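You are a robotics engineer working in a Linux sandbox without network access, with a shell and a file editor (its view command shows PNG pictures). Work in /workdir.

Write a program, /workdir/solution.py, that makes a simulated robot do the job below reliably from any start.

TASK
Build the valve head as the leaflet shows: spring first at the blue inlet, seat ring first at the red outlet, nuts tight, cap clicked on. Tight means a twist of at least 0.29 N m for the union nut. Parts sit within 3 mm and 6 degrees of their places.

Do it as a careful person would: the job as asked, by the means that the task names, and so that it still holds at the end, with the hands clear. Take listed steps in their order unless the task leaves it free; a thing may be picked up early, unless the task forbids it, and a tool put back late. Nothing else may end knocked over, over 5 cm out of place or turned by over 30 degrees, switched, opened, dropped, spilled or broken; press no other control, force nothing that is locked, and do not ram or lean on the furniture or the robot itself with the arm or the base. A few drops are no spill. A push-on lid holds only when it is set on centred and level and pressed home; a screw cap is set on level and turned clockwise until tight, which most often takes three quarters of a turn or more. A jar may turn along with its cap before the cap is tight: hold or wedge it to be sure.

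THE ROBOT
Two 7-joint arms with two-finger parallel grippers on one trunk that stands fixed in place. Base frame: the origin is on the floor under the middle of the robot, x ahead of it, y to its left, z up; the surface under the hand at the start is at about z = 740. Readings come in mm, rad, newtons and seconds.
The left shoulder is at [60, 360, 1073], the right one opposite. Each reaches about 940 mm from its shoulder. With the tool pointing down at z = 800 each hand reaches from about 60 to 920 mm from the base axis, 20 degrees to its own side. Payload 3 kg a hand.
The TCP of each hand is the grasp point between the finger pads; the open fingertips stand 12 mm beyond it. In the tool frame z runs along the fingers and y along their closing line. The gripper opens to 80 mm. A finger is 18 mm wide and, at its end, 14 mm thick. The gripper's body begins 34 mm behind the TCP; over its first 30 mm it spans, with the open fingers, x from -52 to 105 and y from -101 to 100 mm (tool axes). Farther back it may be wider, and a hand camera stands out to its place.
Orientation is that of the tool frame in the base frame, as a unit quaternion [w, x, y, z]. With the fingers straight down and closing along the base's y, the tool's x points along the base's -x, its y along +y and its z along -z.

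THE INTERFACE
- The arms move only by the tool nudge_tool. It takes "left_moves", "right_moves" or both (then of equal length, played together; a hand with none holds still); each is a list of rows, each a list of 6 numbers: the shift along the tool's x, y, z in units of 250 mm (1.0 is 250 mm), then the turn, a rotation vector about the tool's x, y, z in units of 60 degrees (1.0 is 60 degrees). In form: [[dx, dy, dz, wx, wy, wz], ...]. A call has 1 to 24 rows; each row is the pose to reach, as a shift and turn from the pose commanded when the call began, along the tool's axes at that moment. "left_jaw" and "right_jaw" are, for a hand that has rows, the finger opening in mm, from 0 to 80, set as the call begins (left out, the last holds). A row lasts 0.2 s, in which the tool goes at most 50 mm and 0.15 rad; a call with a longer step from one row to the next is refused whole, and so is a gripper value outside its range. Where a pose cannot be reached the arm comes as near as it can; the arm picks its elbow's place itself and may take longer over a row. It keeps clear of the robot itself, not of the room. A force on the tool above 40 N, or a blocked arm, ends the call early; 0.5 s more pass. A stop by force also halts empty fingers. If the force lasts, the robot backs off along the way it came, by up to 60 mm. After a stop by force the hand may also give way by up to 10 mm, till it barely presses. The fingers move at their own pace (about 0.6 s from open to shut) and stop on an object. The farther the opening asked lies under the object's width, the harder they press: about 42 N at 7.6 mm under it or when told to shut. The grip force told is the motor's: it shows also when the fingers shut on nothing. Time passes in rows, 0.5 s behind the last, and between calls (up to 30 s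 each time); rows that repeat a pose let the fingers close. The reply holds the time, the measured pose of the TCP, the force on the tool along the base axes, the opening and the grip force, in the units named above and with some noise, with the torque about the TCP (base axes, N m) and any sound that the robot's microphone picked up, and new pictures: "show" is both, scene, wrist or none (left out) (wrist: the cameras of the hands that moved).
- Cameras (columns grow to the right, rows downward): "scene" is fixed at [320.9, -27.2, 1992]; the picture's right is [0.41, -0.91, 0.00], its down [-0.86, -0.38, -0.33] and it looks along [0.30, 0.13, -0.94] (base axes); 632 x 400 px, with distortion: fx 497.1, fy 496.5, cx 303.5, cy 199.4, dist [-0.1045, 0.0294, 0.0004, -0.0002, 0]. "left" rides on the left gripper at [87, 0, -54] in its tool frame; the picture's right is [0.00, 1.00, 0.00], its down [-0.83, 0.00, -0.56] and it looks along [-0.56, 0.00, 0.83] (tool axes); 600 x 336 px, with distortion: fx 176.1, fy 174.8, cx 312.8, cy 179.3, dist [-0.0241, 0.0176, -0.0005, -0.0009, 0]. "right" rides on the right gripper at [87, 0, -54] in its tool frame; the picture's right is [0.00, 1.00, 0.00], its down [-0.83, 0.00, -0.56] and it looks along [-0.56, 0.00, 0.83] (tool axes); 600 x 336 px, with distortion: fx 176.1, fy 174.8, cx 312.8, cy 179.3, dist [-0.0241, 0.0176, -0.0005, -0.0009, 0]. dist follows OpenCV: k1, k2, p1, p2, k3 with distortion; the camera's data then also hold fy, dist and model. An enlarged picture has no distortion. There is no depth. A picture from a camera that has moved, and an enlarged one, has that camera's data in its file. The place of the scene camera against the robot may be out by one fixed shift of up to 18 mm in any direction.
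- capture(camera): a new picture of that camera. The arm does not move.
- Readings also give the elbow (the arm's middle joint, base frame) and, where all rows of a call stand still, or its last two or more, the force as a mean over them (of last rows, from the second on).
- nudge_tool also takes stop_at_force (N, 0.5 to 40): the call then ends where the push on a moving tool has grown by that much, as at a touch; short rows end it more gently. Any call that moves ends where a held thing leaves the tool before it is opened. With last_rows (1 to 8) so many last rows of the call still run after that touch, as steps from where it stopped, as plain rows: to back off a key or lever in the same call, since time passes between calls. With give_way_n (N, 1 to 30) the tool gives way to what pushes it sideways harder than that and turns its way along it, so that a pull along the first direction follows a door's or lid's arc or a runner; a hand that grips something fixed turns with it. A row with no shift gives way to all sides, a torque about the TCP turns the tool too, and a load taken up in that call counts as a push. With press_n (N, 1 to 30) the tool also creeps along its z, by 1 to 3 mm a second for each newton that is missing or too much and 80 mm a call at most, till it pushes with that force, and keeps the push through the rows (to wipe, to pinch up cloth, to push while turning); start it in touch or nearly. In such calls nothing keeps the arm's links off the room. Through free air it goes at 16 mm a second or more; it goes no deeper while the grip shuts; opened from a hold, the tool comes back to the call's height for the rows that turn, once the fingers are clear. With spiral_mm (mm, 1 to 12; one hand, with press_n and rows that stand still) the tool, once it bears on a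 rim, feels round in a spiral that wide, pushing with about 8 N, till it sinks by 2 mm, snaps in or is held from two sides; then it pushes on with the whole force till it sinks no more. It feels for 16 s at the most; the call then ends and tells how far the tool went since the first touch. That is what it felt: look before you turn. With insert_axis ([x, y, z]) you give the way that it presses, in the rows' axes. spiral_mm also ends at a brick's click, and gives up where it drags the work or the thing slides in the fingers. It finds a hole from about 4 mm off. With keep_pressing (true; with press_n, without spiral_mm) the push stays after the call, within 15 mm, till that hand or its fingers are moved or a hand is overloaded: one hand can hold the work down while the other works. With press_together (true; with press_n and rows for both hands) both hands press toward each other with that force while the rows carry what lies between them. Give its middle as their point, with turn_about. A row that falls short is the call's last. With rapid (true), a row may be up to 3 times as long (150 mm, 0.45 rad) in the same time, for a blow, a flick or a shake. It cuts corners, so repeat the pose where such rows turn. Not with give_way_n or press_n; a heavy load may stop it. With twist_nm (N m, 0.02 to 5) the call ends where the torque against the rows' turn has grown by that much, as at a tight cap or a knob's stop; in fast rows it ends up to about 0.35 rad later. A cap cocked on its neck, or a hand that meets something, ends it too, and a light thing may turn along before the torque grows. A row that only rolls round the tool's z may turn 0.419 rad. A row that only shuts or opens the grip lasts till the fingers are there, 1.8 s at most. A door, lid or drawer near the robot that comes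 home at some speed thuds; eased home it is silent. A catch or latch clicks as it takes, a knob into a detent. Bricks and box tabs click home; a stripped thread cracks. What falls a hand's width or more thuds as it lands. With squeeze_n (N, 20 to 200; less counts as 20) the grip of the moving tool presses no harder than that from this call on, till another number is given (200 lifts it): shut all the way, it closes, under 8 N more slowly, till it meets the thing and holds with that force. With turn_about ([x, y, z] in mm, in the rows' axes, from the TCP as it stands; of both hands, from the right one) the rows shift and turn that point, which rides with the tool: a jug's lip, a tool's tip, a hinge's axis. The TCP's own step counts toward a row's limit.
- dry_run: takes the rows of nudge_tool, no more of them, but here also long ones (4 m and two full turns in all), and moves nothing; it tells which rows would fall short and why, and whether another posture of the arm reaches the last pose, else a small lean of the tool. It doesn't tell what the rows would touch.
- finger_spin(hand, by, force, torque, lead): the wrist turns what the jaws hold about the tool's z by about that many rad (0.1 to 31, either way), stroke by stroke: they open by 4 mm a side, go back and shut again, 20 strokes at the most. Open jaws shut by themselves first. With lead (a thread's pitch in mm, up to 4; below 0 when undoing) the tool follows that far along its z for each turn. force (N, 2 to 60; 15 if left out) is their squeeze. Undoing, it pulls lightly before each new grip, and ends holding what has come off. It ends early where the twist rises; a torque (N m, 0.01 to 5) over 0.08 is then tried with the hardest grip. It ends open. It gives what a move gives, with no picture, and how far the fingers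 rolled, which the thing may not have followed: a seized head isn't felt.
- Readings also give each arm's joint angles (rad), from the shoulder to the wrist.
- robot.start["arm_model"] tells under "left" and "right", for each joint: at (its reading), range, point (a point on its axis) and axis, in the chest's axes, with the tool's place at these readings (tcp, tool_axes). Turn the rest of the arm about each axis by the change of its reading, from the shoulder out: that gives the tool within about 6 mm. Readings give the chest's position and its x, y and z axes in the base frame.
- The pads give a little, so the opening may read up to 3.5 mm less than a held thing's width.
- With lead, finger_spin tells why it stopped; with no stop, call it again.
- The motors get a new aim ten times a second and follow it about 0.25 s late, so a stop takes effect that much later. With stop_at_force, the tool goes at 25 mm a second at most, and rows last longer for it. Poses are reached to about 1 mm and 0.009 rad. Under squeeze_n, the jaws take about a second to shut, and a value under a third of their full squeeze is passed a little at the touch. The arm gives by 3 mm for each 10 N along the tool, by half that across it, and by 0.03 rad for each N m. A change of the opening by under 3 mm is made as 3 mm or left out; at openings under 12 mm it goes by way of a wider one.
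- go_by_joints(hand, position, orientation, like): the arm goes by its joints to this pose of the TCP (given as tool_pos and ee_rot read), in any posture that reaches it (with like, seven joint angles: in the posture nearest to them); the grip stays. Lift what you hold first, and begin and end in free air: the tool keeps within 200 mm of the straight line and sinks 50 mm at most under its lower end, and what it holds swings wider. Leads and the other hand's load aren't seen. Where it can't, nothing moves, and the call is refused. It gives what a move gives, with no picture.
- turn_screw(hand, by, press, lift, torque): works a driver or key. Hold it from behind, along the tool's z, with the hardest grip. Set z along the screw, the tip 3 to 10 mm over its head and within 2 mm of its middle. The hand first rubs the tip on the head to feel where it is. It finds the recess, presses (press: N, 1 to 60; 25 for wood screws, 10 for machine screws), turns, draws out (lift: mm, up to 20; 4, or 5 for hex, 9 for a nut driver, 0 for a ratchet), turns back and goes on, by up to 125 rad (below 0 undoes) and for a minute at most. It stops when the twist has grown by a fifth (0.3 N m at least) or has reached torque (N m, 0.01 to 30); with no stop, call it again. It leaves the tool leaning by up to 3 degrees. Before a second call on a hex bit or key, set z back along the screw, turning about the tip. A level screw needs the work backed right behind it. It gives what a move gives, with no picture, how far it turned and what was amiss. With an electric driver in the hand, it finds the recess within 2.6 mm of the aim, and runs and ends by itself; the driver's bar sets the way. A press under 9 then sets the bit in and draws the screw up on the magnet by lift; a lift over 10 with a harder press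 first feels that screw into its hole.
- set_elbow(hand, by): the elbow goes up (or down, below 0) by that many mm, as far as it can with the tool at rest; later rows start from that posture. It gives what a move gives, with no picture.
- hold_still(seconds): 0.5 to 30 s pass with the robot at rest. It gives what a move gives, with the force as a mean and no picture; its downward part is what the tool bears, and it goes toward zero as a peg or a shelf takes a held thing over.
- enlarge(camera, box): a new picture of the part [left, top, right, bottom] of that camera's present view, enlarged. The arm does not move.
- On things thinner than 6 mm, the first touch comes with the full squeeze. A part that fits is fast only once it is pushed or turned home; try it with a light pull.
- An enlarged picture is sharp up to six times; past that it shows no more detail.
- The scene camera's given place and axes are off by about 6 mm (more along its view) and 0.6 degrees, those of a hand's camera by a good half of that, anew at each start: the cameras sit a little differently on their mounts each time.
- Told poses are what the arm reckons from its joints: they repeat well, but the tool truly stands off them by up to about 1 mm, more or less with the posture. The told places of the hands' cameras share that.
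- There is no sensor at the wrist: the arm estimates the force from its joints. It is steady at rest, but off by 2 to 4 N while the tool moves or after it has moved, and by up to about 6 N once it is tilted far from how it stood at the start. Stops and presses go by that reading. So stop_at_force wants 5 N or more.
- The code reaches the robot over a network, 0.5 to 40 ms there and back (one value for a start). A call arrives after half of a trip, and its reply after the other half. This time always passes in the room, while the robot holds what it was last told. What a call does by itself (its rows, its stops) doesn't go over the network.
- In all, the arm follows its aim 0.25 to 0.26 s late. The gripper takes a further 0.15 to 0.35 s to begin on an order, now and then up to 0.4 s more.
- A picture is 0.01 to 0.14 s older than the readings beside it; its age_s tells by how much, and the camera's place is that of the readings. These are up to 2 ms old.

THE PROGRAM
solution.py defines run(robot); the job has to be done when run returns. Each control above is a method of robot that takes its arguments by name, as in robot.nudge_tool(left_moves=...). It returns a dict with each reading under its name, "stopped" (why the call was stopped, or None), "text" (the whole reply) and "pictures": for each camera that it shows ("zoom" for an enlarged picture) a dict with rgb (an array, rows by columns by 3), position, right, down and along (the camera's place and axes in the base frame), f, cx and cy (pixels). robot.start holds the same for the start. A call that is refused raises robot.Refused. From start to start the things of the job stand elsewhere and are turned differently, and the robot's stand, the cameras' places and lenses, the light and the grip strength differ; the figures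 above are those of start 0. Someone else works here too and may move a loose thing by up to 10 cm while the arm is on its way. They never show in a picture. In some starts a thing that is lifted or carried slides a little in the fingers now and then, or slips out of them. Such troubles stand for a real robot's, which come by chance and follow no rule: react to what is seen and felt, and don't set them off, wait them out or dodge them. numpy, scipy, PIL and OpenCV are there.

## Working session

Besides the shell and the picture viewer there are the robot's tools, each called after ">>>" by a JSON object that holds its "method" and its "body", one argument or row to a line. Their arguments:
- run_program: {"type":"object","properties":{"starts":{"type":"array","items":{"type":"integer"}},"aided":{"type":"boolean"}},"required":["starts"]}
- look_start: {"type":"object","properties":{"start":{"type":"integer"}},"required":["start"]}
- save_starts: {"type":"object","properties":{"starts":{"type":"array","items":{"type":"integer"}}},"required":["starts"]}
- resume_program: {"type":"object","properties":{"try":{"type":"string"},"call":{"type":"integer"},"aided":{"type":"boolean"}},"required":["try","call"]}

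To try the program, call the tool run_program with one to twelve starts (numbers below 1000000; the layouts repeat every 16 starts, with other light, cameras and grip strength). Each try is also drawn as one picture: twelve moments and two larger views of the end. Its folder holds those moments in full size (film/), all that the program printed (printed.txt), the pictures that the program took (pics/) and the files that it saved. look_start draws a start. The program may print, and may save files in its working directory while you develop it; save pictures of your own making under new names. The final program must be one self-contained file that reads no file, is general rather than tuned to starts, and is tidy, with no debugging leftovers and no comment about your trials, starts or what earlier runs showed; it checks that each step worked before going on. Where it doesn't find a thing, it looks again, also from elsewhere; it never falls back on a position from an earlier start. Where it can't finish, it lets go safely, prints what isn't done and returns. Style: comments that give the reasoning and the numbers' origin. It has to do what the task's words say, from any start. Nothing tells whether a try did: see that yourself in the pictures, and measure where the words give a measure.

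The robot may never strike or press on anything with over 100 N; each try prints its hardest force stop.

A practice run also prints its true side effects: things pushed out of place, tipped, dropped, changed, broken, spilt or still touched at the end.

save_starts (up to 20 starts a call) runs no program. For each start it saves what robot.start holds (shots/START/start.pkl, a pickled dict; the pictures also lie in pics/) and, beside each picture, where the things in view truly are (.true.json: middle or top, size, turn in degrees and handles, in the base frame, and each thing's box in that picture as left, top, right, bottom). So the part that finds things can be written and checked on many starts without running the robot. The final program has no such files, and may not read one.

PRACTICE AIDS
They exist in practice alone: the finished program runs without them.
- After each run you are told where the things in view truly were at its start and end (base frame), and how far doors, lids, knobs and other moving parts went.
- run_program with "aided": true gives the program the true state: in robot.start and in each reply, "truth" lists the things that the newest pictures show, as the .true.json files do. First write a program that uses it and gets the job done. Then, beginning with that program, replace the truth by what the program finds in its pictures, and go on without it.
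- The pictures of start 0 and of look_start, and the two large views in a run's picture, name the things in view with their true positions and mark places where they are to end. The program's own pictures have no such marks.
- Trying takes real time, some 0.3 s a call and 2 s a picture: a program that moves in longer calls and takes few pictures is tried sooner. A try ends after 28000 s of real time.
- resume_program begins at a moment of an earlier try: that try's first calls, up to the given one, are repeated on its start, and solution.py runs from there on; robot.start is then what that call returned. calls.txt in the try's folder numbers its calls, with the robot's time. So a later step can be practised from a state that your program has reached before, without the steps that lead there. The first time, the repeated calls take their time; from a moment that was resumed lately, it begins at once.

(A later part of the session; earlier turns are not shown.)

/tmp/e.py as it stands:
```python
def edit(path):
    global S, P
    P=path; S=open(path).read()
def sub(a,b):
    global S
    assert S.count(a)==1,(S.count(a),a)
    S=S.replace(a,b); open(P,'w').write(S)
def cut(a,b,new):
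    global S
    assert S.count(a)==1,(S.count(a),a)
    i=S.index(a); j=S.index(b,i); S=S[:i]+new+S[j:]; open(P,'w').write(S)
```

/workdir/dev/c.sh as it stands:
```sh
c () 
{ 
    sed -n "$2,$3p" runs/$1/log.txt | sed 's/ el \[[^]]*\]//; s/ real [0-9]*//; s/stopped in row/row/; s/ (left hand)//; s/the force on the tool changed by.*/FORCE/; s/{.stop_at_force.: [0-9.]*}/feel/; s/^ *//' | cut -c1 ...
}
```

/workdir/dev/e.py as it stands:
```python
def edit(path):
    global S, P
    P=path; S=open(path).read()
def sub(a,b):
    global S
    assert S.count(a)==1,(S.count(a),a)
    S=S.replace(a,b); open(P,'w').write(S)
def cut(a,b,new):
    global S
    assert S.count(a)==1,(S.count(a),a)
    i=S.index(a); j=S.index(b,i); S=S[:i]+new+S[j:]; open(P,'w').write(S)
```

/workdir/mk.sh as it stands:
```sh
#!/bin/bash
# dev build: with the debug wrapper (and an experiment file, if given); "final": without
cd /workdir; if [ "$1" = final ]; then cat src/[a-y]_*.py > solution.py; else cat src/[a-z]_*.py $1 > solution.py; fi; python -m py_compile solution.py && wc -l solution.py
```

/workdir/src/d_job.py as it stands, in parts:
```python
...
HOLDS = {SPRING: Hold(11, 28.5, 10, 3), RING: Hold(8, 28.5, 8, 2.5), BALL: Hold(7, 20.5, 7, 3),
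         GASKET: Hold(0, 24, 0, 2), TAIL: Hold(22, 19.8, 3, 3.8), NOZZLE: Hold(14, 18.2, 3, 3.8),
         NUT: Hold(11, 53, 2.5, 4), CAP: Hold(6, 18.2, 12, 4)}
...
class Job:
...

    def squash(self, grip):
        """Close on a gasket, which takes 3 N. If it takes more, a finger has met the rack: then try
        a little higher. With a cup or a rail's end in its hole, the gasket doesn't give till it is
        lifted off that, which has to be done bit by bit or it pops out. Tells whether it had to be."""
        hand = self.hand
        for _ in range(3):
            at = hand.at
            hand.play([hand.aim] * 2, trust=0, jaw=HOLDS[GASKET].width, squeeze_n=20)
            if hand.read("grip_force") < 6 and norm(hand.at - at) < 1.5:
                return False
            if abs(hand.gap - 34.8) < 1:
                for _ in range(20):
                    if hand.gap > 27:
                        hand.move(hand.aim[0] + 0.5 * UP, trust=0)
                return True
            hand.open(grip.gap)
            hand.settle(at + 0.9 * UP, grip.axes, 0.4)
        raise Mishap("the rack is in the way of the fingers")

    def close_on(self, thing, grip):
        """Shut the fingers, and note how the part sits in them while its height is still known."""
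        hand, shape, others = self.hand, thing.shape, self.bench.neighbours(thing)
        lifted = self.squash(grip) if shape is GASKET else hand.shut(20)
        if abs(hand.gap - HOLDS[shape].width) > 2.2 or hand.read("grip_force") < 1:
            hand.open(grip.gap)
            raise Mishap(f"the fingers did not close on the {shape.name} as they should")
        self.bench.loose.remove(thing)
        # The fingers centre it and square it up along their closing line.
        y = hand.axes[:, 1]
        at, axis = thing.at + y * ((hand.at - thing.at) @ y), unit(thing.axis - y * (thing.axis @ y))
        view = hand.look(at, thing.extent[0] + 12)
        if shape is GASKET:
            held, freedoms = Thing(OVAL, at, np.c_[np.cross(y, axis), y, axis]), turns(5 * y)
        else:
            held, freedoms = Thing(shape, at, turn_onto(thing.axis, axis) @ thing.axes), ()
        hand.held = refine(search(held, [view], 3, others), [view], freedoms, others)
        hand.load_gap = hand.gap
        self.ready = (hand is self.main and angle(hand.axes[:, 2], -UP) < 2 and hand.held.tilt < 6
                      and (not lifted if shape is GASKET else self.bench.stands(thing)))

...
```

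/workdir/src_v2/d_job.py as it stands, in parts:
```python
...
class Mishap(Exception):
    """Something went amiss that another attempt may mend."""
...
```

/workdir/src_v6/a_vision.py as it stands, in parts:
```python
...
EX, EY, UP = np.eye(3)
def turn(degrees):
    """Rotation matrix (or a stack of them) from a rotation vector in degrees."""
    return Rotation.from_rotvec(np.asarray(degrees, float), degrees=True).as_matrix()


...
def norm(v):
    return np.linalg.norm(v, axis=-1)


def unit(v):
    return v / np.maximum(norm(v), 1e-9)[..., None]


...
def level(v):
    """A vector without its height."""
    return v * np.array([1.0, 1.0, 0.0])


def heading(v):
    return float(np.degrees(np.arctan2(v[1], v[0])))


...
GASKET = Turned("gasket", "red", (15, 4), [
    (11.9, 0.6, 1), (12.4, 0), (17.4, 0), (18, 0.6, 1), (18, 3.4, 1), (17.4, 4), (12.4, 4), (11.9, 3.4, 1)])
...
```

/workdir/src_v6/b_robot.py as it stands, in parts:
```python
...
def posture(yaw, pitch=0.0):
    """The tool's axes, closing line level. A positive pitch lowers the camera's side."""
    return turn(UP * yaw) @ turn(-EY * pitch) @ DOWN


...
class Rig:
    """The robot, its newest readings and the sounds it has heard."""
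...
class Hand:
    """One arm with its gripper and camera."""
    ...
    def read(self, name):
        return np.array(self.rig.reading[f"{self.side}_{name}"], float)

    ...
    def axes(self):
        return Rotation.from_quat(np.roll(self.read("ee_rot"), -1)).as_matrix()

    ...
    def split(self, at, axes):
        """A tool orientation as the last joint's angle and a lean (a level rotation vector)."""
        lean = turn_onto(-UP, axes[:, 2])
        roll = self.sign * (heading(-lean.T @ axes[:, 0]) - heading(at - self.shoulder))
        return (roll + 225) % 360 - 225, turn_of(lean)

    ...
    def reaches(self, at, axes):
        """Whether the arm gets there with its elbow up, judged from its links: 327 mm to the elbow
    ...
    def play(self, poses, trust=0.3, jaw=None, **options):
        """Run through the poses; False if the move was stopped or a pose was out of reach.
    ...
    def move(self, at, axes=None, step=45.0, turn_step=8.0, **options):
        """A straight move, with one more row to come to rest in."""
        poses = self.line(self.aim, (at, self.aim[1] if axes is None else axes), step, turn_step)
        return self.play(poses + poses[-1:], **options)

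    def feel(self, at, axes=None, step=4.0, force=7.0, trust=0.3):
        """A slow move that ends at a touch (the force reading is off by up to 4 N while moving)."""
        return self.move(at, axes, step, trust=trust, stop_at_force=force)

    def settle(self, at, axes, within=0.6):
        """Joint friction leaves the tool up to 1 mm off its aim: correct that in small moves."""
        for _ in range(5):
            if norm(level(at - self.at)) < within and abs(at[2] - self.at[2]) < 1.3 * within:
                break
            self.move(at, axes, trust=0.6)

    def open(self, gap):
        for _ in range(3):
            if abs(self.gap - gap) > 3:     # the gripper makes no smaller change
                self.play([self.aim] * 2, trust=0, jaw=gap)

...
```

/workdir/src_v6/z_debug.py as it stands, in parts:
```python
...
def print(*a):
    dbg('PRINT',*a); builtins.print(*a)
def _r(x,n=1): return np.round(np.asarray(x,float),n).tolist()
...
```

```bash
cd /workdir; grep -n "class Rack" -A48 src/a_vision.py; grep -n "def ground" -A14 src/c_bench.py; grep -n "PRINT" runs/04[12]_start43/log.txt runs/04[12]_start47/log.txt runs/0[45][12]_start24/log.txt | cut -c1-150
```

```text
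152:class Rack:
153-    """The bolted rack that the gaskets lie on, with the origin under the middle of its plate."""
154-    name, colour, feature = "rack", "white", "edge"
155-    # The plate and four rails as middle, half sizes and height; two cups and two bolts likewise.
156-    BLOCKS = [(0, 0, 30, 106.5, 5.7)] + [(x, y, 2.4, 22, 14) for x in (-9, 9) for y in (12.5, 70.5)]
157-    DISCS = [(0, -37.7, 8.9, 12.3), (0, -80.7, 8.9, 12.3), (22, 98.5, 5, 10), (-22, -98.5, 5, 10)]
158-
159-    def __init__(self):
160-        points, along = [], []
161-        for x, y, a, b, z in self.BLOCKS:
162-            corners = np.array([(-a, -b, 0), (a, -b, 0), (a, b, 0), (-a, b, 0)]) + [x, y, z]
163-            for start, end in zip(corners, np.roll(corners, -1, 0)):
164-                points.append(np.linspace(start, end, min(int(norm(end - start) / 3), 30) + 4)[1:-1])
165-                along.append(np.tile(unit(end - start), (len(points[-1]), 1)))
166-        for (x, y, _, z), radius in itertools.product(self.DISCS[:2], (8.9, 5.9)):
167-            rim, tangents = circle(radius, z, 20)
168-            points.append(rim + [x, y, 0])
169-            along.append(tangents)
170-        self.lines = np.vstack(points), np.vstack(along)
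171-
172-    def outline(self, eye):
173-        return self.lines
174-
175-    def contains(self, points):
176-        return np.zeros(points.shape[:-1], bool)
177-
178-    def relief(self, points, margin):
179-        """Its height under the points, with everything widened by the margin."""
180-        u, v = points[..., 0], points[..., 1]
181-        return np.max([z * ((abs(u - x) < a + margin) & (abs(v - y) < b + margin)) for x, y, a, b, z in self.BLOCKS]
182-                      + [z * (np.hypot(u - x, v - y) < r + margin) for x, y, r, z in self.DISCS], axis=0)
183-
184-
185-class Fingers:
186-    """The two fingers in the tool frame, as things that hide what lies behind them."""
187-
188-    def __init__(self, gap):
189-        self.gap = gap
190-
191-    def contains(self, points):
192-        side = np.abs(points[..., 1]) - self.gap / 2
193-        return (np.abs(points[..., 0]) < 10) & (side > 0.3) & (side < 25) & (points[..., 2] < 13)
194-
195-
196-# The sizes were measured in enlarged pictures of the parts, to about 0.1 mm.
197-SPRING, BALL, RACK = Spring(), Ball(), Rack()
198-RING = Turned("seat ring", "white", (11.5, 12), [
199-    (7.4, 1.7, 1), (8.9, 0), (14.3, 0), (15, 0.9, 1), (15, 11.1, 1), (14.3, 12), (8.9, 12), (7.4, 10.3, 1)])
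200-GASKET = Turned("gasket", "red", (15, 4), [
143:    def ground(self, points, margin):
144-        """The height of the mat, the rack or the body under the points."""
145-        rack = RACK.relief(self.rack.own(points), margin) if self.rack else 0
146-        return self.top + np.maximum(rack, self.body(points, margin))
147-
148-    def standing(self, shape, at):
149-        """A part that stands on the mat there."""
150-        return Thing(shape, level(at) + UP * (self.top + shape.height / 2))
151-
152-    def stands(self, thing):
153-        """Whether it stands upright on the mat, as far as pictures tell."""
154-        return thing.tilt < 8 and abs(thing.foot[2] - self.top) < 2.5 and self.ground(thing.at, 6) == self.top
155-
156-    def fits_in(self, thing):
157-        """Whether a part could be there: not in the ground, and not where another one is."""
runs/041_start43/log.txt:409:PRINT Trying again: the gasket had to be unhooked from the rack.
runs/041_start43/log.txt:521:PRINT Trying again: the gasket had to be unhooked from the rack.
runs/041_start43/log.txt:1085:PRINT The valve head is built.
runs/042_start43/log.txt:417:PRINT Trying again: there was no room to take the gasket.
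runs/042_start43/log.txt:442:PRINT Trying again: the gasket had to be unhooked from the rack.
runs/042_start43/log.txt:553:PRINT Trying again: the gasket had to be unhooked from the rack.
runs/042_start43/log.txt:615:PRINT Trying again: the gasket had to be unhooked from the rack.
runs/042_start43/log.txt:843:PRINT Trying again: the union nut slipped out of the fingers.
runs/042_start43/log.txt:1269:PRINT The valve head is built.
runs/042_start47/log.txt:451:PRINT Trying again: the gasket slipped out of the fingers.
runs/042_start47/log.txt:615:PRINT Trying again: the gasket had to be unhooked from the rack.
runs/042_start47/log.txt:684:PRINT Trying again: the gasket had to be unhooked from the rack.
runs/042_start47/log.txt:755:PRINT Trying again: the gasket had to be unhooked from the rack.
runs/042_start47/log.txt:819:PRINT Trying again: the gasket had to be unhooked from the rack.
runs/042_start47/log.txt:886:PRINT Trying again: the gasket had to be unhooked from the rack.
runs/042_start47/log.txt:1079:PRINT Trying again: the nozzle is not where and as it was thought to be.
runs/042_start47/log.txt:1123:PRINT Trying again: there was no room to take the nozzle.
runs/042_start47/log.txt:1274:PRINT Giving up: the nozzle lies where the fingers can't get at it. Not done: nozzle at the red port, union nut at the r
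runs/042_start24/log.txt:410:PRINT Trying again: there was no room to take the gasket.
runs/042_start24/log.txt:438:PRINT Trying again: the gasket had to be unhooked from the rack.
runs/042_start24/log.txt:594:PRINT Trying again: there was no room to take the gasket.
runs/042_start24/log.txt:1485:PRINT The valve head is built.
runs/051_start24/log.txt:424:PRINT Trying again: there was no room to take the gasket.
runs/051_start24/log.txt:463:PRINT Trying again: the fingers did not close on the gasket as they should.
runs/051_start24/log.txt:501:PRINT Trying again: the fingers did not close on the gasket as they should.
runs/051_start24/log.txt:544:PRINT Trying again: the gasket slipped out of the fingers.
runs/051_start24/log.txt:718:PRINT Trying again: there was no room to take the gasket.
runs/051_start24/log.txt:762:PRINT Trying again: the gasket slipped out of the fingers.
runs/051_start24/log.txt:912:PRINT Trying again: the gasket slipped out of the fingers.
runs/051_start24/log.txt:1039:PRINT Trying again: the arm was stopped on its way.
runs/051_start24/log.txt:1667:PRINT The valve head is built.
```

```bash
cd /workdir; cat > dev/x10.py <<'EOF'
# hooked gasket trials (resumed before close_on)
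def run(robot):
    rig=Rig(robot); h=Hand.__new__(Hand); h.rig,h.side,h.sign=rig,'left',1; h.shoulder=np.array([60.,360,1073]); h.aim=h.at,h.axes; h.load=None
    CUP=np.array([736.8,3.8,748.])
    def gk():
        r=robot.enlarge(camera='left',box=[100,60,520,330])
        g=[t for t in r['truth'] if 'gasket' in t['name']]
        t=min(g,key=lambda t:norm(level(CUP-t['centre']))); return np.array(t['centre']),t['tilt']
    def regrip(yaw):
        h.open(45); h.move(level(h.aim[0])+UP*790,posture(yaw),step=20); c,t=gk()
        if norm(level(c-CUP))>5 or t>3: print('not hooked',c,t); return None
        at=level(c)+UP*758.4; h.move(at+10*UP,posture(yaw),step=10); h.settle(at+10*UP,posture(yaw)); h.feel(at,step=4); h.settle(at,posture(yaw),0.5); return at
    def restore():
        # put a held one back
        h.move(level(h.aim[0])+UP*785,posture(-90),step=10); c,t=gk()
        h.move(h.aim[0]+level(CUP-c),step=10); c,t=gk(); h.move(h.aim[0]+level(CUP-c)+UP*(754.6-c[2]),step=4); h.open(45)
    def lift(v,jaw,sq):
        def f(at,ax):
            h.play([h.aim]*2,trust=0,jaw=jaw,squeeze_n=sq); g=(h.gap,float(h.read('grip_force')))
            h.move(h.aim[0]+14*UP,step=v/5,trust=0); return g
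        return f
    def pivot(deg,drag,v,jaw=24,sq=20):
        def f(at,ax):
            h.play([h.aim]*2,trust=0,jaw=jaw,squeeze_n=sq); g=(h.gap,float(h.read('grip_force')))
            a0=h.aim[0]; d=ax[:,0]; edge=level(a0)+17.5*d+UP*746; y=np.cross(UP,d); P=[]
            for k in range(1,5):
                R=turn(y*deg*k/4); P.append((edge+R@(a0-edge)+d*3*k/4+UP*0.3,R@ax))
            h.play(P+P[-1:],trust=0); c,t=gk(); print('   pivoted',c,t,h.gap,h.read('grip_force'),rig.reading['stopped'])
            h.move(h.aim[0]+d*drag+2*UP,step=v/5,trust=0); c,t=gk(); print('   dragged',c,t,h.gap,h.read('grip_force'),rig.reading['stopped'])
            h.move(h.aim[0]+8*UP,step=3,trust=0); return g
        return f
    V=VARIANTS(lift,pivot)
    for name,f in V:
        at=regrip(-90)
        if at is None: break
        g=f(at,posture(-90)); s=rig.reading['stopped']; h.play([h.aim]*2,trust=0)
        c,t=gk(); held=h.read('grip_force')>1 and c[2]>755
        print(name,g,'->',_r(h.at),h.gap,h.read('grip_force'),c,t,'HELD' if held else '',s and s[:14])
        if held: restore()
def VARIANTS(lift,pivot):
    return [(f'lift {v} {jaw} {sq}',lift(v,jaw,sq)) for sq in (20,200) for jaw in (24,) for v in (10,25,60,150)]+[('pivot',pivot(14,22,25))]
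EOF
./mk.sh dev/x10.py
```

```text
1997 solution.py
```

>>> {"method": "resume_program", "body": {
  "try": "051_start43",
  "call": 313,
  "aided": true
}}

```text
start 43: the program ran to its end; ended at 447 s after 11 calls; force stops 0; side effects: none; picture: runs/052_start43/film.png
truly, at the start (base frame, mm): valve head body middle [506.0, -32.0, 773.0], turned 110.0 degrees; valve spring middle [589.0, 214.0, 750.0], turned -126.0 degrees; valve ball middle [601.0, -92.0, 751.0], turned 172.0 degrees; seat ring middle [591.0, 101.0, 746.0], turned -121.0 degrees; red gasket middle [733.0, 114.0, 756.0], turned -88.0 degrees; seat ring middle [753.0, 239.0, 746.0], turned -133.0 degrees; valve ball middle [756.0, -154.0, 751.0], turned 122.0 degrees; valve spring middle [544.0, 295.0, 750.0], turned -70.0 degrees; red gasket middle [738.0, 2.0, 748.0], turned -102.0 degrees; barbed hose tail middle [700.0, 446.0, 762.0], turned -60.0 degrees; filling nozzle middle [631.0, 336.0, 767.0], turned -10.0 degrees; union nut middle [460.0, 236.0, 749.0], turned -30.0 degrees; union nut middle [514.0, 412.0, 749.0], turned -177.0 degrees; nozzle cap middle [824.0, 362.0, 750.0], turned 145.0 degrees; coil nut middle [642.0, -207.0, 746.0], turned -90.0 degrees; coil nut middle [567.0, -207.0, 746.0], turned -90.0 degrees
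truly, at the end (base frame, mm): valve head body middle [506.0, -32.0, 773.0], turned 110.0 degrees; valve spring middle [529.0, -72.0, 764.0], turned -147.0 degrees; valve ball middle [529.0, -72.0, 781.0], turned 162.0 degrees; seat ring middle [529.0, -72.0, 793.0], turned -119.0 degrees; red gasket middle [733.0, 114.0, 756.0], turned -88.0 degrees; seat ring middle [497.0, 14.0, 760.0], turned 167.0 degrees; valve ball middle [497.0, 14.0, 773.0], turned -129.0 degrees; valve spring middle [497.0, 14.0, 789.0], turned -68.0 degrees; red gasket middle [741.0, 4.0, 752.0], turned -99.0 degrees; barbed hose tail middle [700.0, 446.0, 762.0], turned -60.0 degrees; filling nozzle middle [631.0, 336.0, 767.0], turned -10.0 degrees; union nut middle [460.0, 236.0, 749.0], turned -30.0 degrees; union nut middle [514.0, 412.0, 749.0], turned -177.0 degrees; nozzle cap middle [824.0, 362.0, 750.0], turned 145.0 degrees; valve head leaflet middle [935.0, 58.0, 873.0], turned -89.0 degrees; coil nut middle [717.0, -207.0, 746.0], turned -90.0 degrees
lift 10 24 20 (34.6, 20.4) -> [738.0, 2.0, 769.4] 24.8 0.1 [742.   4. 753.] 6  stopped in row
not hooked [741.   4. 752.] 12
```

```bash
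cd /workdir; cat > dev/x10.py <<'EOF'
# hooked gasket trials (resumed before close_on)
def run(robot):
    rig=Rig(robot); h=Hand.__new__(Hand); h.rig,h.side,h.sign=rig,'left',1; h.shoulder=np.array([60.,360,1073]); h.aim=h.at,h.axes; h.load=None
    CUP=np.array([736.8,3.8,748.])
    def gk():
        r=robot.enlarge(camera='left',box=[100,60,520,330])
        g=[t for t in r['truth'] if 'gasket' in t['name']]
        t=min(g,key=lambda t:norm(level(CUP-t['centre']))); return np.array(t['centre']),t['tilt']
    def go(c,ax,z):
        h.move(level(h.aim[0])+UP*790,step=20); at=level(c)+UP*z; h.move(level(at)+UP*790,ax,step=20); h.move(at+10*UP,ax,step=10); h.settle(at+10*UP,ax); h.feel(at,step=4); h.settle(at,ax,0.5); return at
    def restore():
        h.move(level(h.aim[0])+UP*785,step=10); c,t=gk()
        h.move(h.aim[0]+level(CUP-c),step=10); c,t=gk(); h.move(h.aim[0]+level(CUP-c)+UP*(755.5-c[2]),step=4); h.open(45)
    def grip(jaw=24,sq=20):
        h.play([h.aim]*2,trust=0,jaw=jaw,squeeze_n=sq); return (h.gap,float(h.read('grip_force')))
    def S(): return f"{gk()} gap {h.gap}/{h.read('grip_force')} F {h.read('ft_force')} {(rig.reading['stopped'] or '')[:14]}"
    def lift(v,jaw,sq):
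        def f(at,ax):
            g=grip(jaw,sq); h.move(h.aim[0]+14*UP,step=v/5,trust=0); return g
        return f
    def pivot(deg,drag,v,jaw=24,sq=20):
        def f(at,ax):
            g=grip(jaw,sq)
            a0=h.aim[0]; d=ax[:,0]; edge=level(a0)+17.5*d+UP*746; y=np.cross(UP,d); P=[]
            for k in range(1,5):
                R=turn(y*deg*k/4); P.append((edge+R@(a0-edge)+d*3*k/4+UP*0.3,R@ax))
            h.play(P+P[-1:],trust=0); builtins.print('   pivoted',S())
            h.move(h.aim[0]+d*drag+2*UP,step=v/5,trust=0); builtins.print('   dragged',S())
            h.move(h.aim[0]+8*UP,step=3,trust=0); return g
        return f
    V=VARIANTS(lift,pivot)
    for _ in range(40):
        if not V: break
        h.open(45); h.move(level(h.aim[0])+UP*790,step=20); c,t=gk(); off=level(c-CUP)
        if norm(off)<5 and t<3:
            name,f=V.pop(0); g=f(go(c,posture(-90),758.4),posture(-90))
        elif norm(off)<20 and t>=3:
            name='drag'; d=unit(off); ax=min((posture(heading(d)+f) for f in (0,180)),key=lambda a:abs(h.split(c,a)[0]+45)); go(c,ax,max(c[2]+12-4,758.6)); g=grip()
            h.move(h.aim[0]+d*28,step=4,trust=0); builtins.print('   dragged',S()); h.move(h.aim[0]+10*UP,step=3,trust=0)
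        else:
            name='pick'; go(c,posture(-90),c[2]+10.5); g=grip(); h.move(h.aim[0]+12*UP,step=3)
        h.play([h.aim]*2,trust=0); c1,t1=gk(); held=h.read('grip_force')>1 and c1[2]>755
        builtins.print(name,c,t,g,'->',c1,t1,h.gap,'HELD' if held else '')
        if held: restore()
def VARIANTS(lift,pivot):
    return [('pivot',pivot(14,22,25)),('pivot',pivot(20,22,25))]+[(f'lift {v} {jaw} {sq}',lift(v,jaw,sq)) for sq in (20,200) for jaw in (24,) for v in (10,25,60,150)]
EOF
./mk.sh dev/x10.py
```

```text
2002 solution.py
```

>>> {"method": "resume_program", "body": {
  "try": "051_start43",
  "call": 313,
  "aided": true
}}

```text
start 43: the program ran to its end; ended at 597 s after 165 calls; force stops 1, the hardest at 40 N; side effects: none; picture: runs/053_start43/film.png
truly, at the start (base frame, mm): valve head body middle [506.0, -32.0, 773.0], turned 110.0 degrees; valve spring middle [589.0, 214.0, 750.0], turned -126.0 degrees; valve ball middle [601.0, -92.0, 751.0], turned 172.0 degrees; seat ring middle [591.0, 101.0, 746.0], turned -121.0 degrees; red gasket middle [733.0, 114.0, 756.0], turned -88.0 degrees; seat ring middle [753.0, 239.0, 746.0], turned -133.0 degrees; valve ball middle [756.0, -154.0, 751.0], turned 122.0 degrees; valve spring middle [544.0, 295.0, 750.0], turned -70.0 degrees; red gasket middle [738.0, 2.0, 748.0], turned -102.0 degrees; barbed hose tail middle [700.0, 446.0, 762.0], turned -60.0 degrees; filling nozzle middle [631.0, 336.0, 767.0], turned -10.0 degrees; union nut middle [460.0, 236.0, 749.0], turned -30.0 degrees; union nut middle [514.0, 412.0, 749.0], turned -177.0 degrees; nozzle cap middle [824.0, 362.0, 750.0], turned 145.0 degrees; coil nut middle [642.0, -207.0, 746.0],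 turned -90.0 degrees; coil nut middle [567.0, -207.0, 746.0], turned -90.0 degrees
truly, at the end (base frame, mm): valve head body middle [506.0, -32.0, 773.0], turned 110.0 degrees; valve ball middle [529.0, -72.0, 781.0], turned 162.0 degrees; seat ring middle [529.0, -72.0, 793.0], turned -119.0 degrees; red gasket middle [733.0, 114.0, 756.0], turned -88.0 degrees; valve ball middle [497.0, 14.0, 773.0], turned -129.0 degrees; valve spring middle [497.0, 14.0, 789.0], turned -68.0 degrees; red gasket middle [737.0, 4.0, 748.0], turned -100.0 degrees; barbed hose tail middle [700.0, 446.0, 762.0], turned -60.0 degrees; filling nozzle middle [631.0, 336.0, 767.0], turned -10.0 degrees; union nut middle [460.0, 236.0, 749.0], turned -30.0 degrees; union nut middle [514.0, 412.0, 749.0], turned -177.0 degrees; nozzle cap middle [824.0, 362.0, 750.0], turned 145.0 degrees; valve head leaflet middle [935.0, 58.0, 873.0], turned -89.0 degrees; coil nut middle [717.0, -207.0, 746.0], turned -90.0 degrees; coil nut middle [642.0, -207.0, 746.0], turned -90.0 degrees; coil nut middle [567.0, -207.0, 746.0], turned -90.0 degrees
   pivoted (array([738.,   7., 753.]), 14) gap 34.2/24.9 F [-0.2  1.4 -2. ] 
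   dragged (array([741.,  14., 752.]), 13) gap 25.6/0.3 F [ 1.4 -0.4 -2.3] stopped in row
pivot [738.   2. 748.] 0 (34.6, 18.2) -> [741.  14. 752.] 13 25.6 
   dragged (array([741.,  15., 753.]), 15) gap 24.5/3.9 F [-0.3 -0.1 -0.4] stopped in row
drag [741.  14. 752.] 13 (24.1, 2.7) -> [741.  15. 762.] 17 24.1 HELD
   pivoted (array([737.,   9., 753.]), 15) gap 32.0/35.7 F [ 0.7  0.5 -1.7] 
   dragged (array([737.,  11., 752.]), 13) gap 24.8/0.0 F [-0.1 -1.2 -2.2] stopped in row
pivot [737.   4. 748.] 0 (34.9, 19.8) -> [737.  11. 752.] 12 24.8 
   dragged (array([737.,  16., 752.]), 13) gap 33.5/0.1 F [ 1.8  0.9 -2. ] stopped in row
drag [737.  11. 752.] 12 (34.9, 20.3) -> [737.  15. 759.] 14 24.1 HELD
lift 10 24 20 [737.   4. 748.] 0 (34.9, 17.2) -> [737.   4. 748.] 0 24.1 
lift 25 24 20 [737.   4. 748.] 0 (34.6, 20.2) -> [737.   4. 748.] 0 25.6 
lift 60 24 20 [737.   4. 748.] 0 (34.6, 17.4) -> [737.   4. 748.] 0 23.8 
lift 150 24 20 [737.   4. 748.] 0 (34.6, 18.0) -> [737.   4. 748.] 0 23.8 
lift 10 24 200 [737.   4. 748.] 0 (40.7, 0.0) -> [737.   4. 748.] 0 40.7 
lift 25 24 200 [737.   4. 748.] 0 (34.6, 41.9) -> [737.   4. 762.] 3 24.5 HELD
lift 60 24 200 [737.   4. 748.] 0 (34.2, 42.0) -> [736.   4. 748.] 0 23.8 
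lift 150 24 200 [736.   4. 748.] 0 (34.2, 42.1) -> [737.   4. 748.] 0 23.8
```

```bash
cd /workdir; cat > /tmp/ed.py <<'EOF'
exec(open('/workdir/dev/e.py').read()); edit('/workdir/src/d_job.py')
cut('    def squash(self, grip):','    def close_on(','''    def unhook(self, gasket):
        """With a cup or a rail's end in its hole a gasket is stiff, and pops out of the fingers if it is
        lifted off that. So it is tipped up on its lower edge, by the 14 degrees that take its upper
        side over a cup, and drawn that way till it gives."""
        hand, (at, axes) = self.hand, self.hand.aim
        way = max((side * unit(level(axes[:, 0])) for side in (-1, 1)), key=lambda way: (
            20 * way @ gasket.axis + hand.reaches(at, turn(14 * np.cross(UP, way)) @ axes)))
        edge, tip = gasket.at + GASKET.radius * way - 2 * UP, max(14 - gasket.tilt, 0) * np.cross(UP, way)
        hand.play([(edge + turn(share * tip) @ (at - edge) + 3 * share * way + 0.3 * UP, turn(share * tip) @ axes)
                   for share in (0.25, 0.5, 0.75, 1, 1)], trust=0)
        hand.feel(hand.aim[0] + 22 * way + UP, force=15, trust=0)
        hand.play([hand.aim] * 2, trust=0)

    def squash(self, gasket, grip):
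        """Close on a gasket, which takes 3 N. If it takes more, it is hooked on the rack, or a finger
        has met that: then try a little higher. Tells whether it had to be unhooked."""
        hand = self.hand
        for _ in range(3):
            at = hand.at
            hand.play([hand.aim] * 2, trust=0, jaw=HOLDS[GASKET].width, squeeze_n=20)
            if hand.read("grip_force") < 6 and norm(hand.at - at) < 1.5:
                return False
            if abs(hand.gap - 2 * GASKET.radius) < 1.2:
                self.unhook(gasket)
                gasket.at = gasket.at + hand.at - at
                return True
            hand.open(grip.gap)
            hand.settle(at + 0.9 * UP, grip.axes, 0.4)
        raise Mishap("the rack is in the way of the fingers")

''')
sub('lifted = self.squash(grip) if','unhooked = self.squash(thing, grip) if')
sub('(not lifted if shape','(not unhooked if shape')
EOF
python /tmp/ed.py; grep -n "^GASKET" -A3 src/a_vision.py; grep -n "self.radius" src/a_vision.py; grep -n "def lies" -A16 src/*.py; . dev/c.sh; grep -n "stopped\|OFF\|force" runs/051_start49/log.txt | grep -v "stop_at_force" | cut -c1-260 | head
```

```text
200:GASKET = Turned("gasket", "red", (15, 4), [
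201-    (11.9, 0.6, 1), (12.4, 0), (17.4, 0), (18, 0.6, 1), (18, 3.4, 1), (17.4, 4), (12.4, 4), (11.9, 3.4, 1)])
202-OVAL = Turned("gasket", "red", GASKET.face, GASKET.section, narrowed=24 / 36)     # as the fingers squash it
203-TAIL = Turned("hose tail", "metal", (14, 7), [
78:        self.radius, self.height = corners.max(0)
79:        drawn = np.zeros((int(self.height / self.CELL) + 9, int(self.radius / self.CELL) + 9), np.uint8)
128:        return norm(points) < self.radius - 0.5
src/a_vision.py:445:def lies(shape):
src/a_vision.py-446-    """Orientations in which a part may have come to lie, close enough together to start a search from.
src/a_vision.py-447-    The flanged parts lie with their tips down by 15 degrees; only the nut and the cap can lie upside down."""
src/a_vision.py-448-    if shape is BALL:
src/a_vision.py-449-        return [np.eye(3)]
src/a_vision.py-450-    tilts = {0: 1, 20: 6, 45: 10, 70: 14}
src/a_vision.py-451-    tilts.update({104: 30} if shape in (TAIL, NOZZLE) else {90: 24})
src/a_vision.py-452-    tilts.update({135: 10, 160: 6, 180: 1} if shape in (NUT, CAP) else {})
src/a_vision.py-453-    return [turn(tilt * toward(360 * n / count)) for tilt, count in tilts.items() for n in range(count)]
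```

```bash
cd /workdir; cat > /tmp/ed.py <<'EOF'
exec(open('/workdir/dev/e.py').read()); edit('/workdir/src/d_job.py')
sub('''        hand.play([hand.aim] * 2, trust=0)

    def squash''','''        hand.play([hand.aim] * 2, trust=0)
        swing = hand.axes @ axes.T
        gasket.at, gasket.axes = hand.at + swing @ (gasket.at - at), swing @ gasket.axes

    def squash''')
sub('''            if abs(hand.gap - 2 * GASKET.radius) < 1.2:
                self.unhook(gasket)
                gasket.at = gasket.at + hand.at - at
''','''            if abs(hand.gap + 1.2 - 2 * GASKET.radius) < 1:     # the pads give by 1.2 mm
                self.unhook(gasket)
''')
EOF
python /tmp/ed.py; ./mk.sh; . dev/c.sh; grep -n "stopped in row" runs/051_start49/log.txt | grep -v "stop_at_force" | cut -c1-330 | head; echo; c 051_start24 1015 1045
```

```text
1968 solution.py

mv l t=981.8 n=2 {'left_jaw': 45.0} p=[828.4, 44.3, 822.6] gap 45.0/0.1 F [-1.0, 0.9, -0.3] Tz 0.14 
> examine [] call 695
fit#147 [examine] gasket at [827.8, 44.6, 757.8] tilt 0.1 score 0.87 col 1.00 | err [-0.2, -1.4, 1.8] tilt 0
mv l t=984.3 n=9  p=[814.9, 48.7, 824.5] gap 45.0/0.1 F [-0.2, 1.2, -0.6] Tz 0.08 
mv l t=985.6 n=4  p=[812.6, 49.4, 823.6] gap 45.0/0.1 F [-0.8, 1.2, -0.9] Tz 0.11 
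fit#148 [examine] gasket at [828.2, 44.8, 757.6] tilt 0.3 score 0.86 col 1.00 | err [0.2, -1.2, 1.6] tilt 0
fit#149 [examine] gasket at [828.6, 44.9, 757.2] tilt 0.4 score 0.83 col 1.00 | err [0.6, -1.1, 1.2] tilt 0
> plan [] call 699
grip left [828.1, 44.6, 767.2] yaw 30 pitch 25 lack 0.8
mv l t=988.6 n=9  p=[826.4, 45.5, 811.1] gap 45.0/0.0 F [-0.5, 1.8, -0.8] Tz 0.22 
mv l t=989.9 n=4  p=[828.3, 44.7, 810.7] gap 45.0/0.0 F [-0.9, 2.0, -1.9] Tz 0.0 
LEAN 25 roll 52 True joints [31.0, 69.0, -11.0, 53.0, -15.0, 46.0, 67.0]
fit#150 [pick] gasket at [828.2, 44.8, 757.2] tilt 0.4 score 0.82 col 1.00 | err [0.2, -1.2, 1.2] tilt 0
rack [836.3, 40.3, 741.2] yaw -0.3 score 0.67
mv l t=991.0 n=2  p=[828.3, 44.8, 810.7] gap 45.0/0.0 F [-0.9, 2.0, -1.9] Tz 0.01 
mv l t=993.1 n=8 feel p=[827.9, 44.3, 778.2] gap 45.0/0.0 F [0.3, 1.7, 0.4] Tz 0.02 
mv l t=995.0 n=7 feel p=[827.6, 44.5, 767.0] gap 45.0/0.1 F [0.2, 2.0, -0.3] Tz -0.05 
mv l t=995.9 n=2  p=[827.6, 44.4, 767.3] gap 45.0/0.0 F [0.2, 2.1, -0.3] Tz -0.06 
> close_on [] call 706
mv l t=998.1 n=2 {'squeeze_n': 20, 'left_jaw': 24.0} p=[827.6, 44.2, 766.9] gap 25.2/4.6 F [2.4, -0.8, -1.2] Tz -0.18 
fit#151 [close_on] gasket at [830.0, 44.4, 757.2] tilt 0.2 score 0.45 col 1.00 | err [1.0, -1.6, 1.2] tilt 0
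load [2.11, -1.01, 9.69] gap 25.2
> set_down [] call 708
mv l t=999.4 n=3  p=[827.5, 44.4, 811.1] gap 24.0/2.4 F [-0.4, 1.3, -1.6] Tz -0.17 ['row 3: the held thing left the tool; the commanded pose is now the measured one'
PRINT Trying again: the arm was stopped on its way.
> set_down [] call 709
mv l t=1000.4 n=2  p=[827.4, 44.9, 830.8] gap 24.0/2.7 F [-0.2, 0.8, -0.6] Tz 0.08 
mv l t=1001.7 n=4  p=[827.4, 44.9, 830.7] gap 24.0/3.2 F [-0.1, 0.8, -0.5] Tz 0.07 
LEAN 25 roll 52 True joints [32.0, 66.0, -12.0, 55.0, -14.0, 47.0, 67.0]
fit#152 [check_load] gasket at [828.9, 45.2, 817.5] tilt 0.9 score 0.51 col 1.00 | err [-1.1, -1.8, 1.5] tilt 0
load [4.27, -0.5, 12.57] False
```

```bash
cd /workdir; . dev/c.sh; grep -n "\['" runs/051_start49/log.txt | grep "mv " | grep -v "stop_at_force" | cut -c1-330 | head -8; cat runs/051_start49/printed.txt | cut -c1-200; grep -n "\['" runs/042_start20/log.txt | grep "mv " | grep -v "stop_at_force" | cut -c1-330 | head -8;  grep -n "OFF\|PRINT" runs/042_start20/log.txt
```

```text
Trying again: the seat ring is not where and as it was thought to be.
The valve head is built.
FINAL [('d body', 773, 0), ('spring', 764, 0), ('e ball', 773, 6), ('t ring', 760, 0), ('gasket', 802, 0), ('t ring', 793, 4), ('e ball', 781, 2), ('spring', 789, 1), ('gasket', 802, 0), ('e tail', 82
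686:    mv l t=624.0 n=3  p=[729.4, 340.6, 796.8] gap 14.3/0.1 F [-1.8, -0.5, 0.6] Tz -0.03 el [334.0, 327.0, 1248.0] ['stopped in row 3 (left hand): the held thing left the tool; the commanded pose is now the measured one']
970:    mv l t=971.3 n=9  p=[457.5, 224.5, 1021.0] gap 6.1/0.0 F [-2.8, 0.0, -0.7] Tz -0.19 el [39.0, 369.0, 1399.0] ['heard: thud', 'stopped in row 5 (left hand): the held thing left the tool; the commanded pose is now the measured one']
109:PRINT Trying again: the fingers did not close on the spring as they should.
146:PRINT Trying again: the spring is not where and as it was thought to be.
460:PRINT Trying again: there was no room to take the gasket.
687:PRINT Trying again: the nozzle slipped out of the fingers.
971:PRINT Trying again: the arm was stopped on its way.
1427:PRINT The valve head is built.
```

>>> {"method": "run_program", "body": {
  "starts": [43,47,24,40,59],
  "aided": true
}}

```text
start 43: the program ran to its end; ended at 1151 s after 846 calls; force stops 0; side effects: none; picture: runs/054_start43/film.png
truly, at the start (base frame, mm): valve head body middle [506.0, -32.0, 773.0], turned 110.0 degrees; valve spring middle [589.0, 214.0, 750.0], turned -126.0 degrees; valve ball middle [601.0, -92.0, 751.0], turned 172.0 degrees; seat ring middle [591.0, 101.0, 746.0], turned -121.0 degrees; red gasket middle [733.0, 114.0, 756.0], turned -88.0 degrees; seat ring middle [753.0, 239.0, 746.0], turned -133.0 degrees; valve ball middle [756.0, -154.0, 751.0], turned 122.0 degrees; valve spring middle [544.0, 295.0, 750.0], turned -70.0 degrees; red gasket middle [738.0, 2.0, 748.0], turned -102.0 degrees; barbed hose tail middle [700.0, 446.0, 762.0], turned -60.0 degrees; filling nozzle middle [631.0, 336.0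, 767.0], turned -10.0 degrees; union nut middle [460.0, 236.0, 749.0], turned -30.0 degrees; union nut middle [514.0, 412.0, 749.0], turned -177.0 degrees; nozzle cap middle [824.0, 362.0, 750.0], turned 145.0 degrees; coil nut middle [642.0, -207.0, 746.0], turned -90.0 degrees; coil nut middle [567.0, -207.0, 746.0], turned -90.0 degrees
truly, at the end (base frame, mm): valve head body middle [507.0, -33.0, 773.0], turned 110.0 degrees; valve spring middle [529.0, -73.0, 764.0], turned -150.0 degrees; valve ball middle [529.0, -73.0, 781.0], turned 162.0 degrees; seat ring middle [497.0, 12.0, 760.0], turned -110.0 degrees; red gasket middle [497.0, 12.0, 802.0], turned -138.0 degrees; seat ring middle [530.0, -73.0, 793.0], turned -151.0 degrees; valve ball middle [497.0, 12.0, 773.0], turned -137.0 degrees; valve spring middle [497.0, 13.0, 789.0], turned -81.0 degrees; red gasket middle [529.0, -73.0, 802.0], turned -19.0 degrees; barbed hose tail middle [529.0, -74.0, 827.0], turned 150.0 degrees; filling nozzle middle [497.0, 13.0, 831.0], turned -10.0 degrees; union nut middle [497.0, 13.0, 807.0], turned 12.0 degrees; union nut middle [529.0, -73.0, 807.0], turned -148.0 degrees; nozzle cap middle [497.0, 13.0, 854.0], turned 146.0 degrees; coil nut middle [567.0, -207.0, 746.0], turned -90.0 degrees; blue valve middle [692.0, -367.0, 773.0], turned -90.0 degrees
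Trying again: the spring has slid in the fingers.
The valve head is built.
FINAL [('d body', 773, 0), ('spring', 764, 0), ('e ball', 781, 4), ('t ring', 760, 0), ('gasket', 802, 0), ('t ring', 793, 3), ('e ball', 773, 51), ('spring', 789, 2), ('gasket', 802, 0), ('e tail', 827, 0), ('nozzle', 831, 0), ('on nut', 807, 0), ('on nut', 807, 0), ('le cap', 854, 0)]

start 47: the program ran to its end; ended at 1252 s after 934 calls; force stops 0; side effects: none; picture: runs/054_start47/film.png
truly, at the start (base frame, mm): valve head body middle [564.0, 96.0, 773.0], turned -151.0 degrees; valve spring middle [554.0, 273.0, 750.0], turned -61.0 degrees; valve ball middle [835.0, 139.0, 751.0], turned 89.0 degrees; seat ring middle [690.0, 242.0, 746.0], turned -68.0 degrees; red gasket middle [776.0, 157.0, 756.0], turned -88.0 degrees; seat ring middle [798.0, 265.0, 746.0], turned -91.0 degrees; valve ball middle [765.0, -101.0, 751.0], turned -177.0 degrees; valve spring middle [621.0, 339.0, 750.0], turned 109.0 degrees; red gasket middle [788.0, 48.0, 752.0], turned -86.0 degrees; barbed hose tail middle [700.0, 129.0, 762.0], turned 100.0 degrees; filling nozzle middle [873.0, 506.0, 767.0], turned -20.0 degrees; union nut middle [584.0, 443.0, 749.0], turned -157.0 degrees; union nut middle [737.0, 455.0, 749.0], turned 75.0 degrees; nozzle cap middle [769.0, 386.0, 750.0], turned -151.0 degrees; coil nut middle [617.0, -157.0, 746.0], turned -90.0 degrees; coil nut middle [692.0, -157.0, 746.0], turned -90.0 degrees
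truly, at the end (base frame, mm): valve head body middle [563.0, 96.0, 773.0], turned -151.0 degrees; valve spring middle [600.0, 124.0, 764.0], turned 175.0 degrees; seat ring middle [520.0, 80.0, 760.0], turned -67.0 degrees; red gasket middle [520.0, 80.0, 802.0], turned 81.0 degrees; seat ring middle [601.0, 124.0, 793.0], turned 147.0 degrees; valve ball middle [600.0, 124.0, 781.0], turned 72.0 degrees; valve spring middle [520.0, 80.0, 789.0], turned 110.0 degrees; red gasket middle [600.0, 125.0, 802.0], turned -141.0 degrees; barbed hose tail middle [601.0, 124.0, 827.0], turned 99.0 degrees; filling nozzle middle [520.0, 81.0, 831.0], turned 140.0 degrees; union nut middle [520.0, 80.0, 807.0], turned -111.0 degrees; union nut middle [600.0, 124.0, 807.0], turned 100.0 degrees; nozzle cap middle [520.0, 81.0, 853.0], turned -152.0 degrees; coil nut middle [617.0, -157.0, 746.0], turned -90.0 degrees; blue valve middle [742.0, -317.0, 773.0], turned -90.0 degrees
The valve head is built.
FINAL [('d body', 773, 0), ('spring', 764, 0), ('e ball', 773, 45), ('t ring', 760, 0), ('gasket', 802, 0), ('t ring', 793, 3), ('e ball', 781, 3), ('spring', 789, 1), ('gasket', 802, 0), ('e tail', 827, 0), ('nozzle', 831, 0), ('on nut', 807, 0), ('on nut', 807, 0), ('le cap', 853, 0)]

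start 24: the program ran to its end; ended at 1164 s after 859 calls; force stops 0; side effects: none; picture: runs/054_start24/film.png
truly, at the start (base frame, mm): valve head body middle [642.0, -50.0, 773.0], turned -10.0 degrees; valve spring middle [618.0, 184.0, 750.0], turned -61.0 degrees; valve ball middle [707.0, 27.0, 751.0], turned 20.0 degrees; seat ring middle [743.0, 217.0, 746.0], turned -69.0 degrees; red gasket middle [837.0, 112.0, 756.0], turned -90.0 degrees; seat ring middle [840.0, 280.0, 746.0], turned 30.0 degrees; valve ball middle [764.0, -40.0, 751.0], turned 94.0 degrees; valve spring middle [668.0, 303.0, 750.0], turned -59.0 degrees; red gasket middle [826.0, 38.0, 753.0], turned -91.0 degrees; barbed hose tail middle [705.0, 121.0, 762.0], turned -119.0 degrees; filling nozzle middle [597.0, 254.0, 767.0], turned 49.0 degrees; union nut middle [490.0, 301.0, 749.0], turned 57.0 degrees; union nut middle [651.0, 420.0, 749.0], turned -23.0 degrees; nozzle cap middle [842.0, 218.0, 750.0], turned -177.0 degrees; coil nut middle [667.0, -207.0, 746.0], turned -90.0 degrees; coil nut middle [742.0, -207.0, 746.0], turned -90.0 degrees
truly, at the end (base frame, mm): valve head body middle [643.0, -51.0, 773.0], turned -10.0 degrees; valve spring middle [597.0, -50.0, 764.0], turned -38.0 degrees; valve ball middle [688.0, -65.0, 773.0], turned 112.0 degrees; seat ring middle [688.0, -65.0, 760.0], turned -77.0 degrees; red gasket middle [687.0, -65.0, 802.0], turned -21.0 degrees; seat ring middle [597.0, -50.0, 793.0], turned -20.0 degrees; valve ball middle [597.0, -50.0, 781.0], turned 104.0 degrees; valve spring middle [688.0, -65.0, 789.0], turned -59.0 degrees; red gasket middle [596.0, -50.0, 802.0], turned 17.0 degrees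; barbed hose tail middle [597.0, -50.0, 827.0], turned -159.0 degrees; filling nozzle middle [687.0, -65.0, 831.0], turned 50.0 degrees; union nut middle [688.0, -65.0, 807.0], turned 103.0 degrees; union nut middle [597.0, -50.0, 807.0], turned -36.0 degrees; nozzle cap middle [687.0, -65.0, 853.0], turned -177.0 degrees; coil nut middle [667.0, -207.0, 746.0], turned -90.0 degrees
Trying again: there was no room to take the gasket.
The valve head is built.
FINAL [('d body', 773, 0), ('spring', 764, 0), ('e ball', 773, 39), ('t ring', 760, 0), ('gasket', 802, 0), ('t ring', 793, 2), ('e ball', 781, 0), ('spring', 789, 1), ('gasket', 802, 0), ('e tail', 827, 0), ('nozzle', 831, 0), ('on nut', 807, 0), ('on nut', 807, 0), ('le cap', 853, 0)]

start 40: the program ran to its end; ended at 1253 s after 927 calls; force stops 0; side effects: none; picture: runs/054_start40/film.png
truly, at the start (base frame, mm): valve head body middle [642.0, -50.0, 773.0], turned -10.0 degrees; valve spring middle [618.0, 184.0, 750.0], turned -61.0 degrees; valve ball middle [707.0, 27.0, 751.0], turned 20.0 degrees; seat ring middle [743.0, 217.0, 746.0], turned -69.0 degrees; red gasket middle [837.0, 112.0, 756.0], turned -90.0 degrees; seat ring middle [840.0, 280.0, 746.0], turned 30.0 degrees; valve ball middle [764.0, -40.0, 751.0], turned 94.0 degrees; valve spring middle [669.0, 303.0, 750.0], turned -59.0 degrees; red gasket middle [826.0, 38.0, 753.0], turned -91.0 degrees; barbed hose tail middle [705.0, 121.0, 762.0], turned -119.0 degrees; filling nozzle middle [597.0, 253.0, 767.0], turned 49.0 degrees; union nut middle [490.0, 301.0, 749.0], turned 57.0 degrees; union nut middle [651.0, 420.0, 749.0], turned -23.0 degrees; nozzle cap middle [842.0, 218.0, 750.0],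 turned -177.0 degrees; coil nut middle [667.0, -207.0, 746.0], turned -90.0 degrees; coil nut middle [742.0, -207.0, 746.0], turned -90.0 degrees
truly, at the end (base frame, mm): valve head body middle [643.0, -50.0, 773.0], turned -10.0 degrees; valve spring middle [597.0, -50.0, 764.0], turned -30.0 degrees; valve ball middle [687.0, -65.0, 773.0], turned 123.0 degrees; seat ring middle [687.0, -65.0, 760.0], turned -69.0 degrees; red gasket middle [687.0, -65.0, 802.0], turned 138.0 degrees; seat ring middle [597.0, -49.0, 793.0], turned -21.0 degrees; valve ball middle [597.0, -50.0, 781.0], turned 73.0 degrees; valve spring middle [687.0, -65.0, 789.0], turned -60.0 degrees; red gasket middle [597.0, -49.0, 802.0], turned 12.0 degrees; barbed hose tail middle [597.0, -49.0, 827.0], turned -159.0 degrees; filling nozzle middle [687.0, -65.0, 831.0], turned 50.0 degrees; union nut middle [687.0, -65.0, 807.0], turned 104.0 degrees; union nut middle [597.0, -49.0, 807.0], turned -37.0 degrees; nozzle cap middle [687.0, -65.0, 853.0], turned -177.0 degrees; coil nut middle [667.0, -207.0, 746.0], turned -90.0 degrees
Trying again: there was no room to take the gasket.
Trying again: the fingers did not close on the gasket as they should.
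Trying again: the fingers did not close on the gasket as they should.
Trying again: the gasket slipped out of the fingers.
The valve head is built.
FINAL [('d body', 773, 0), ('spring', 764, 0), ('e ball', 773, 68), ('t ring', 760, 0), ('gasket', 802, 0), ('t ring', 793, 4), ('e ball', 781, 48), ('spring', 789, 2), ('gasket', 802, 0), ('e tail', 827, 0), ('nozzle', 831, 0), ('on nut', 807, 0), ('on nut', 807, 0), ('le cap', 853, 0)]

start 59: the program ran to its end; ended at 1417 s after 1049 calls; force stops 0; side effects: none; picture: runs/054_start59/film.png
truly, at the start (base frame, mm): valve head body middle [506.0, -32.0, 773.0], turned 110.0 degrees; valve spring middle [589.0, 214.0, 750.0], turned -126.0 degrees; valve ball middle [601.0, -92.0, 751.0], turned 172.0 degrees; seat ring middle [591.0, 101.0, 746.0], turned -121.0 degrees; red gasket middle [733.0, 114.0, 756.0], turned -88.0 degrees; seat ring middle [753.0, 239.0, 746.0], turned -133.0 degrees; valve ball middle [756.0, -154.0, 751.0], turned 122.0 degrees; valve spring middle [544.0, 295.0, 750.0], turned -70.0 degrees; red gasket middle [738.0, 3.0, 748.0], turned -102.0 degrees; barbed hose tail middle [700.0, 446.0, 762.0], turned -60.0 degrees; filling nozzle middle [630.0, 337.0, 767.0], turned -10.0 degrees; union nut middle [460.0, 236.0, 749.0], turned -30.0 degrees; union nut middle [514.0, 412.0, 749.0], turned -177.0 degrees; nozzle cap middle [824.0, 362.0, 750.0], turned 145.0 degrees; coil nut middle [567.0, -207.0, 746.0], turned -90.0 degrees; coil nut middle [642.0, -207.0, 746.0], turned -90.0 degrees
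truly, at the end (base frame, mm): valve head body middle [507.0, -33.0, 773.0], turned 110.0 degrees; valve spring middle [529.0, -74.0, 764.0], turned -155.0 degrees; valve ball middle [529.0, -74.0, 781.0], turned 162.0 degrees; seat ring middle [529.0, -74.0, 793.0], turned -99.0 degrees; red gasket middle [498.0, 12.0, 802.0], turned -138.0 degrees; seat ring middle [498.0, 12.0, 760.0], turned 164.0 degrees; valve ball middle [498.0, 12.0, 773.0], turned -125.0 degrees; valve spring middle [497.0, 12.0, 789.0], turned -70.0 degrees; red gasket middle [529.0, -74.0, 802.0], turned -17.0 degrees; barbed hose tail middle [530.0, -75.0, 827.0], turned 168.0 degrees; filling nozzle middle [498.0, 12.0, 831.0], turned -5.0 degrees; union nut middle [498.0, 12.0, 807.0], turned 17.0 degrees; union nut middle [529.0, -74.0, 807.0], turned 158.0 degrees; nozzle cap middle [498.0, 12.0, 853.0], turned 144.0 degrees; coil nut middle [567.0, -207.0, 746.0], turned -90.0 degrees; blue valve middle [692.0, -367.0, 773.0], turned -90.0 degrees
Trying again: the fingers met something above the seat ring.
Trying again: the fingers did not close on the gasket as they should.
Trying again: the hose tail has slid in the fingers.
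Trying again: the union nut slipped out of the fingers.
Trying again: the union nut slipped out of the fingers.
The valve head is built.
FINAL [('d body', 773, 0), ('spring', 764, 0), ('e ball', 781, 4), ('t ring', 793, 3), ('gasket', 802, 0), ('t ring', 760, 0), ('e ball', 773, 22), ('spring', 789, 3), ('gasket', 802, 0), ('e tail', 827, 0), ('nozzle', 831, 0), ('on nut', 807, 0), ('on nut', 807, 0), ('le cap', 853, 0)]
```

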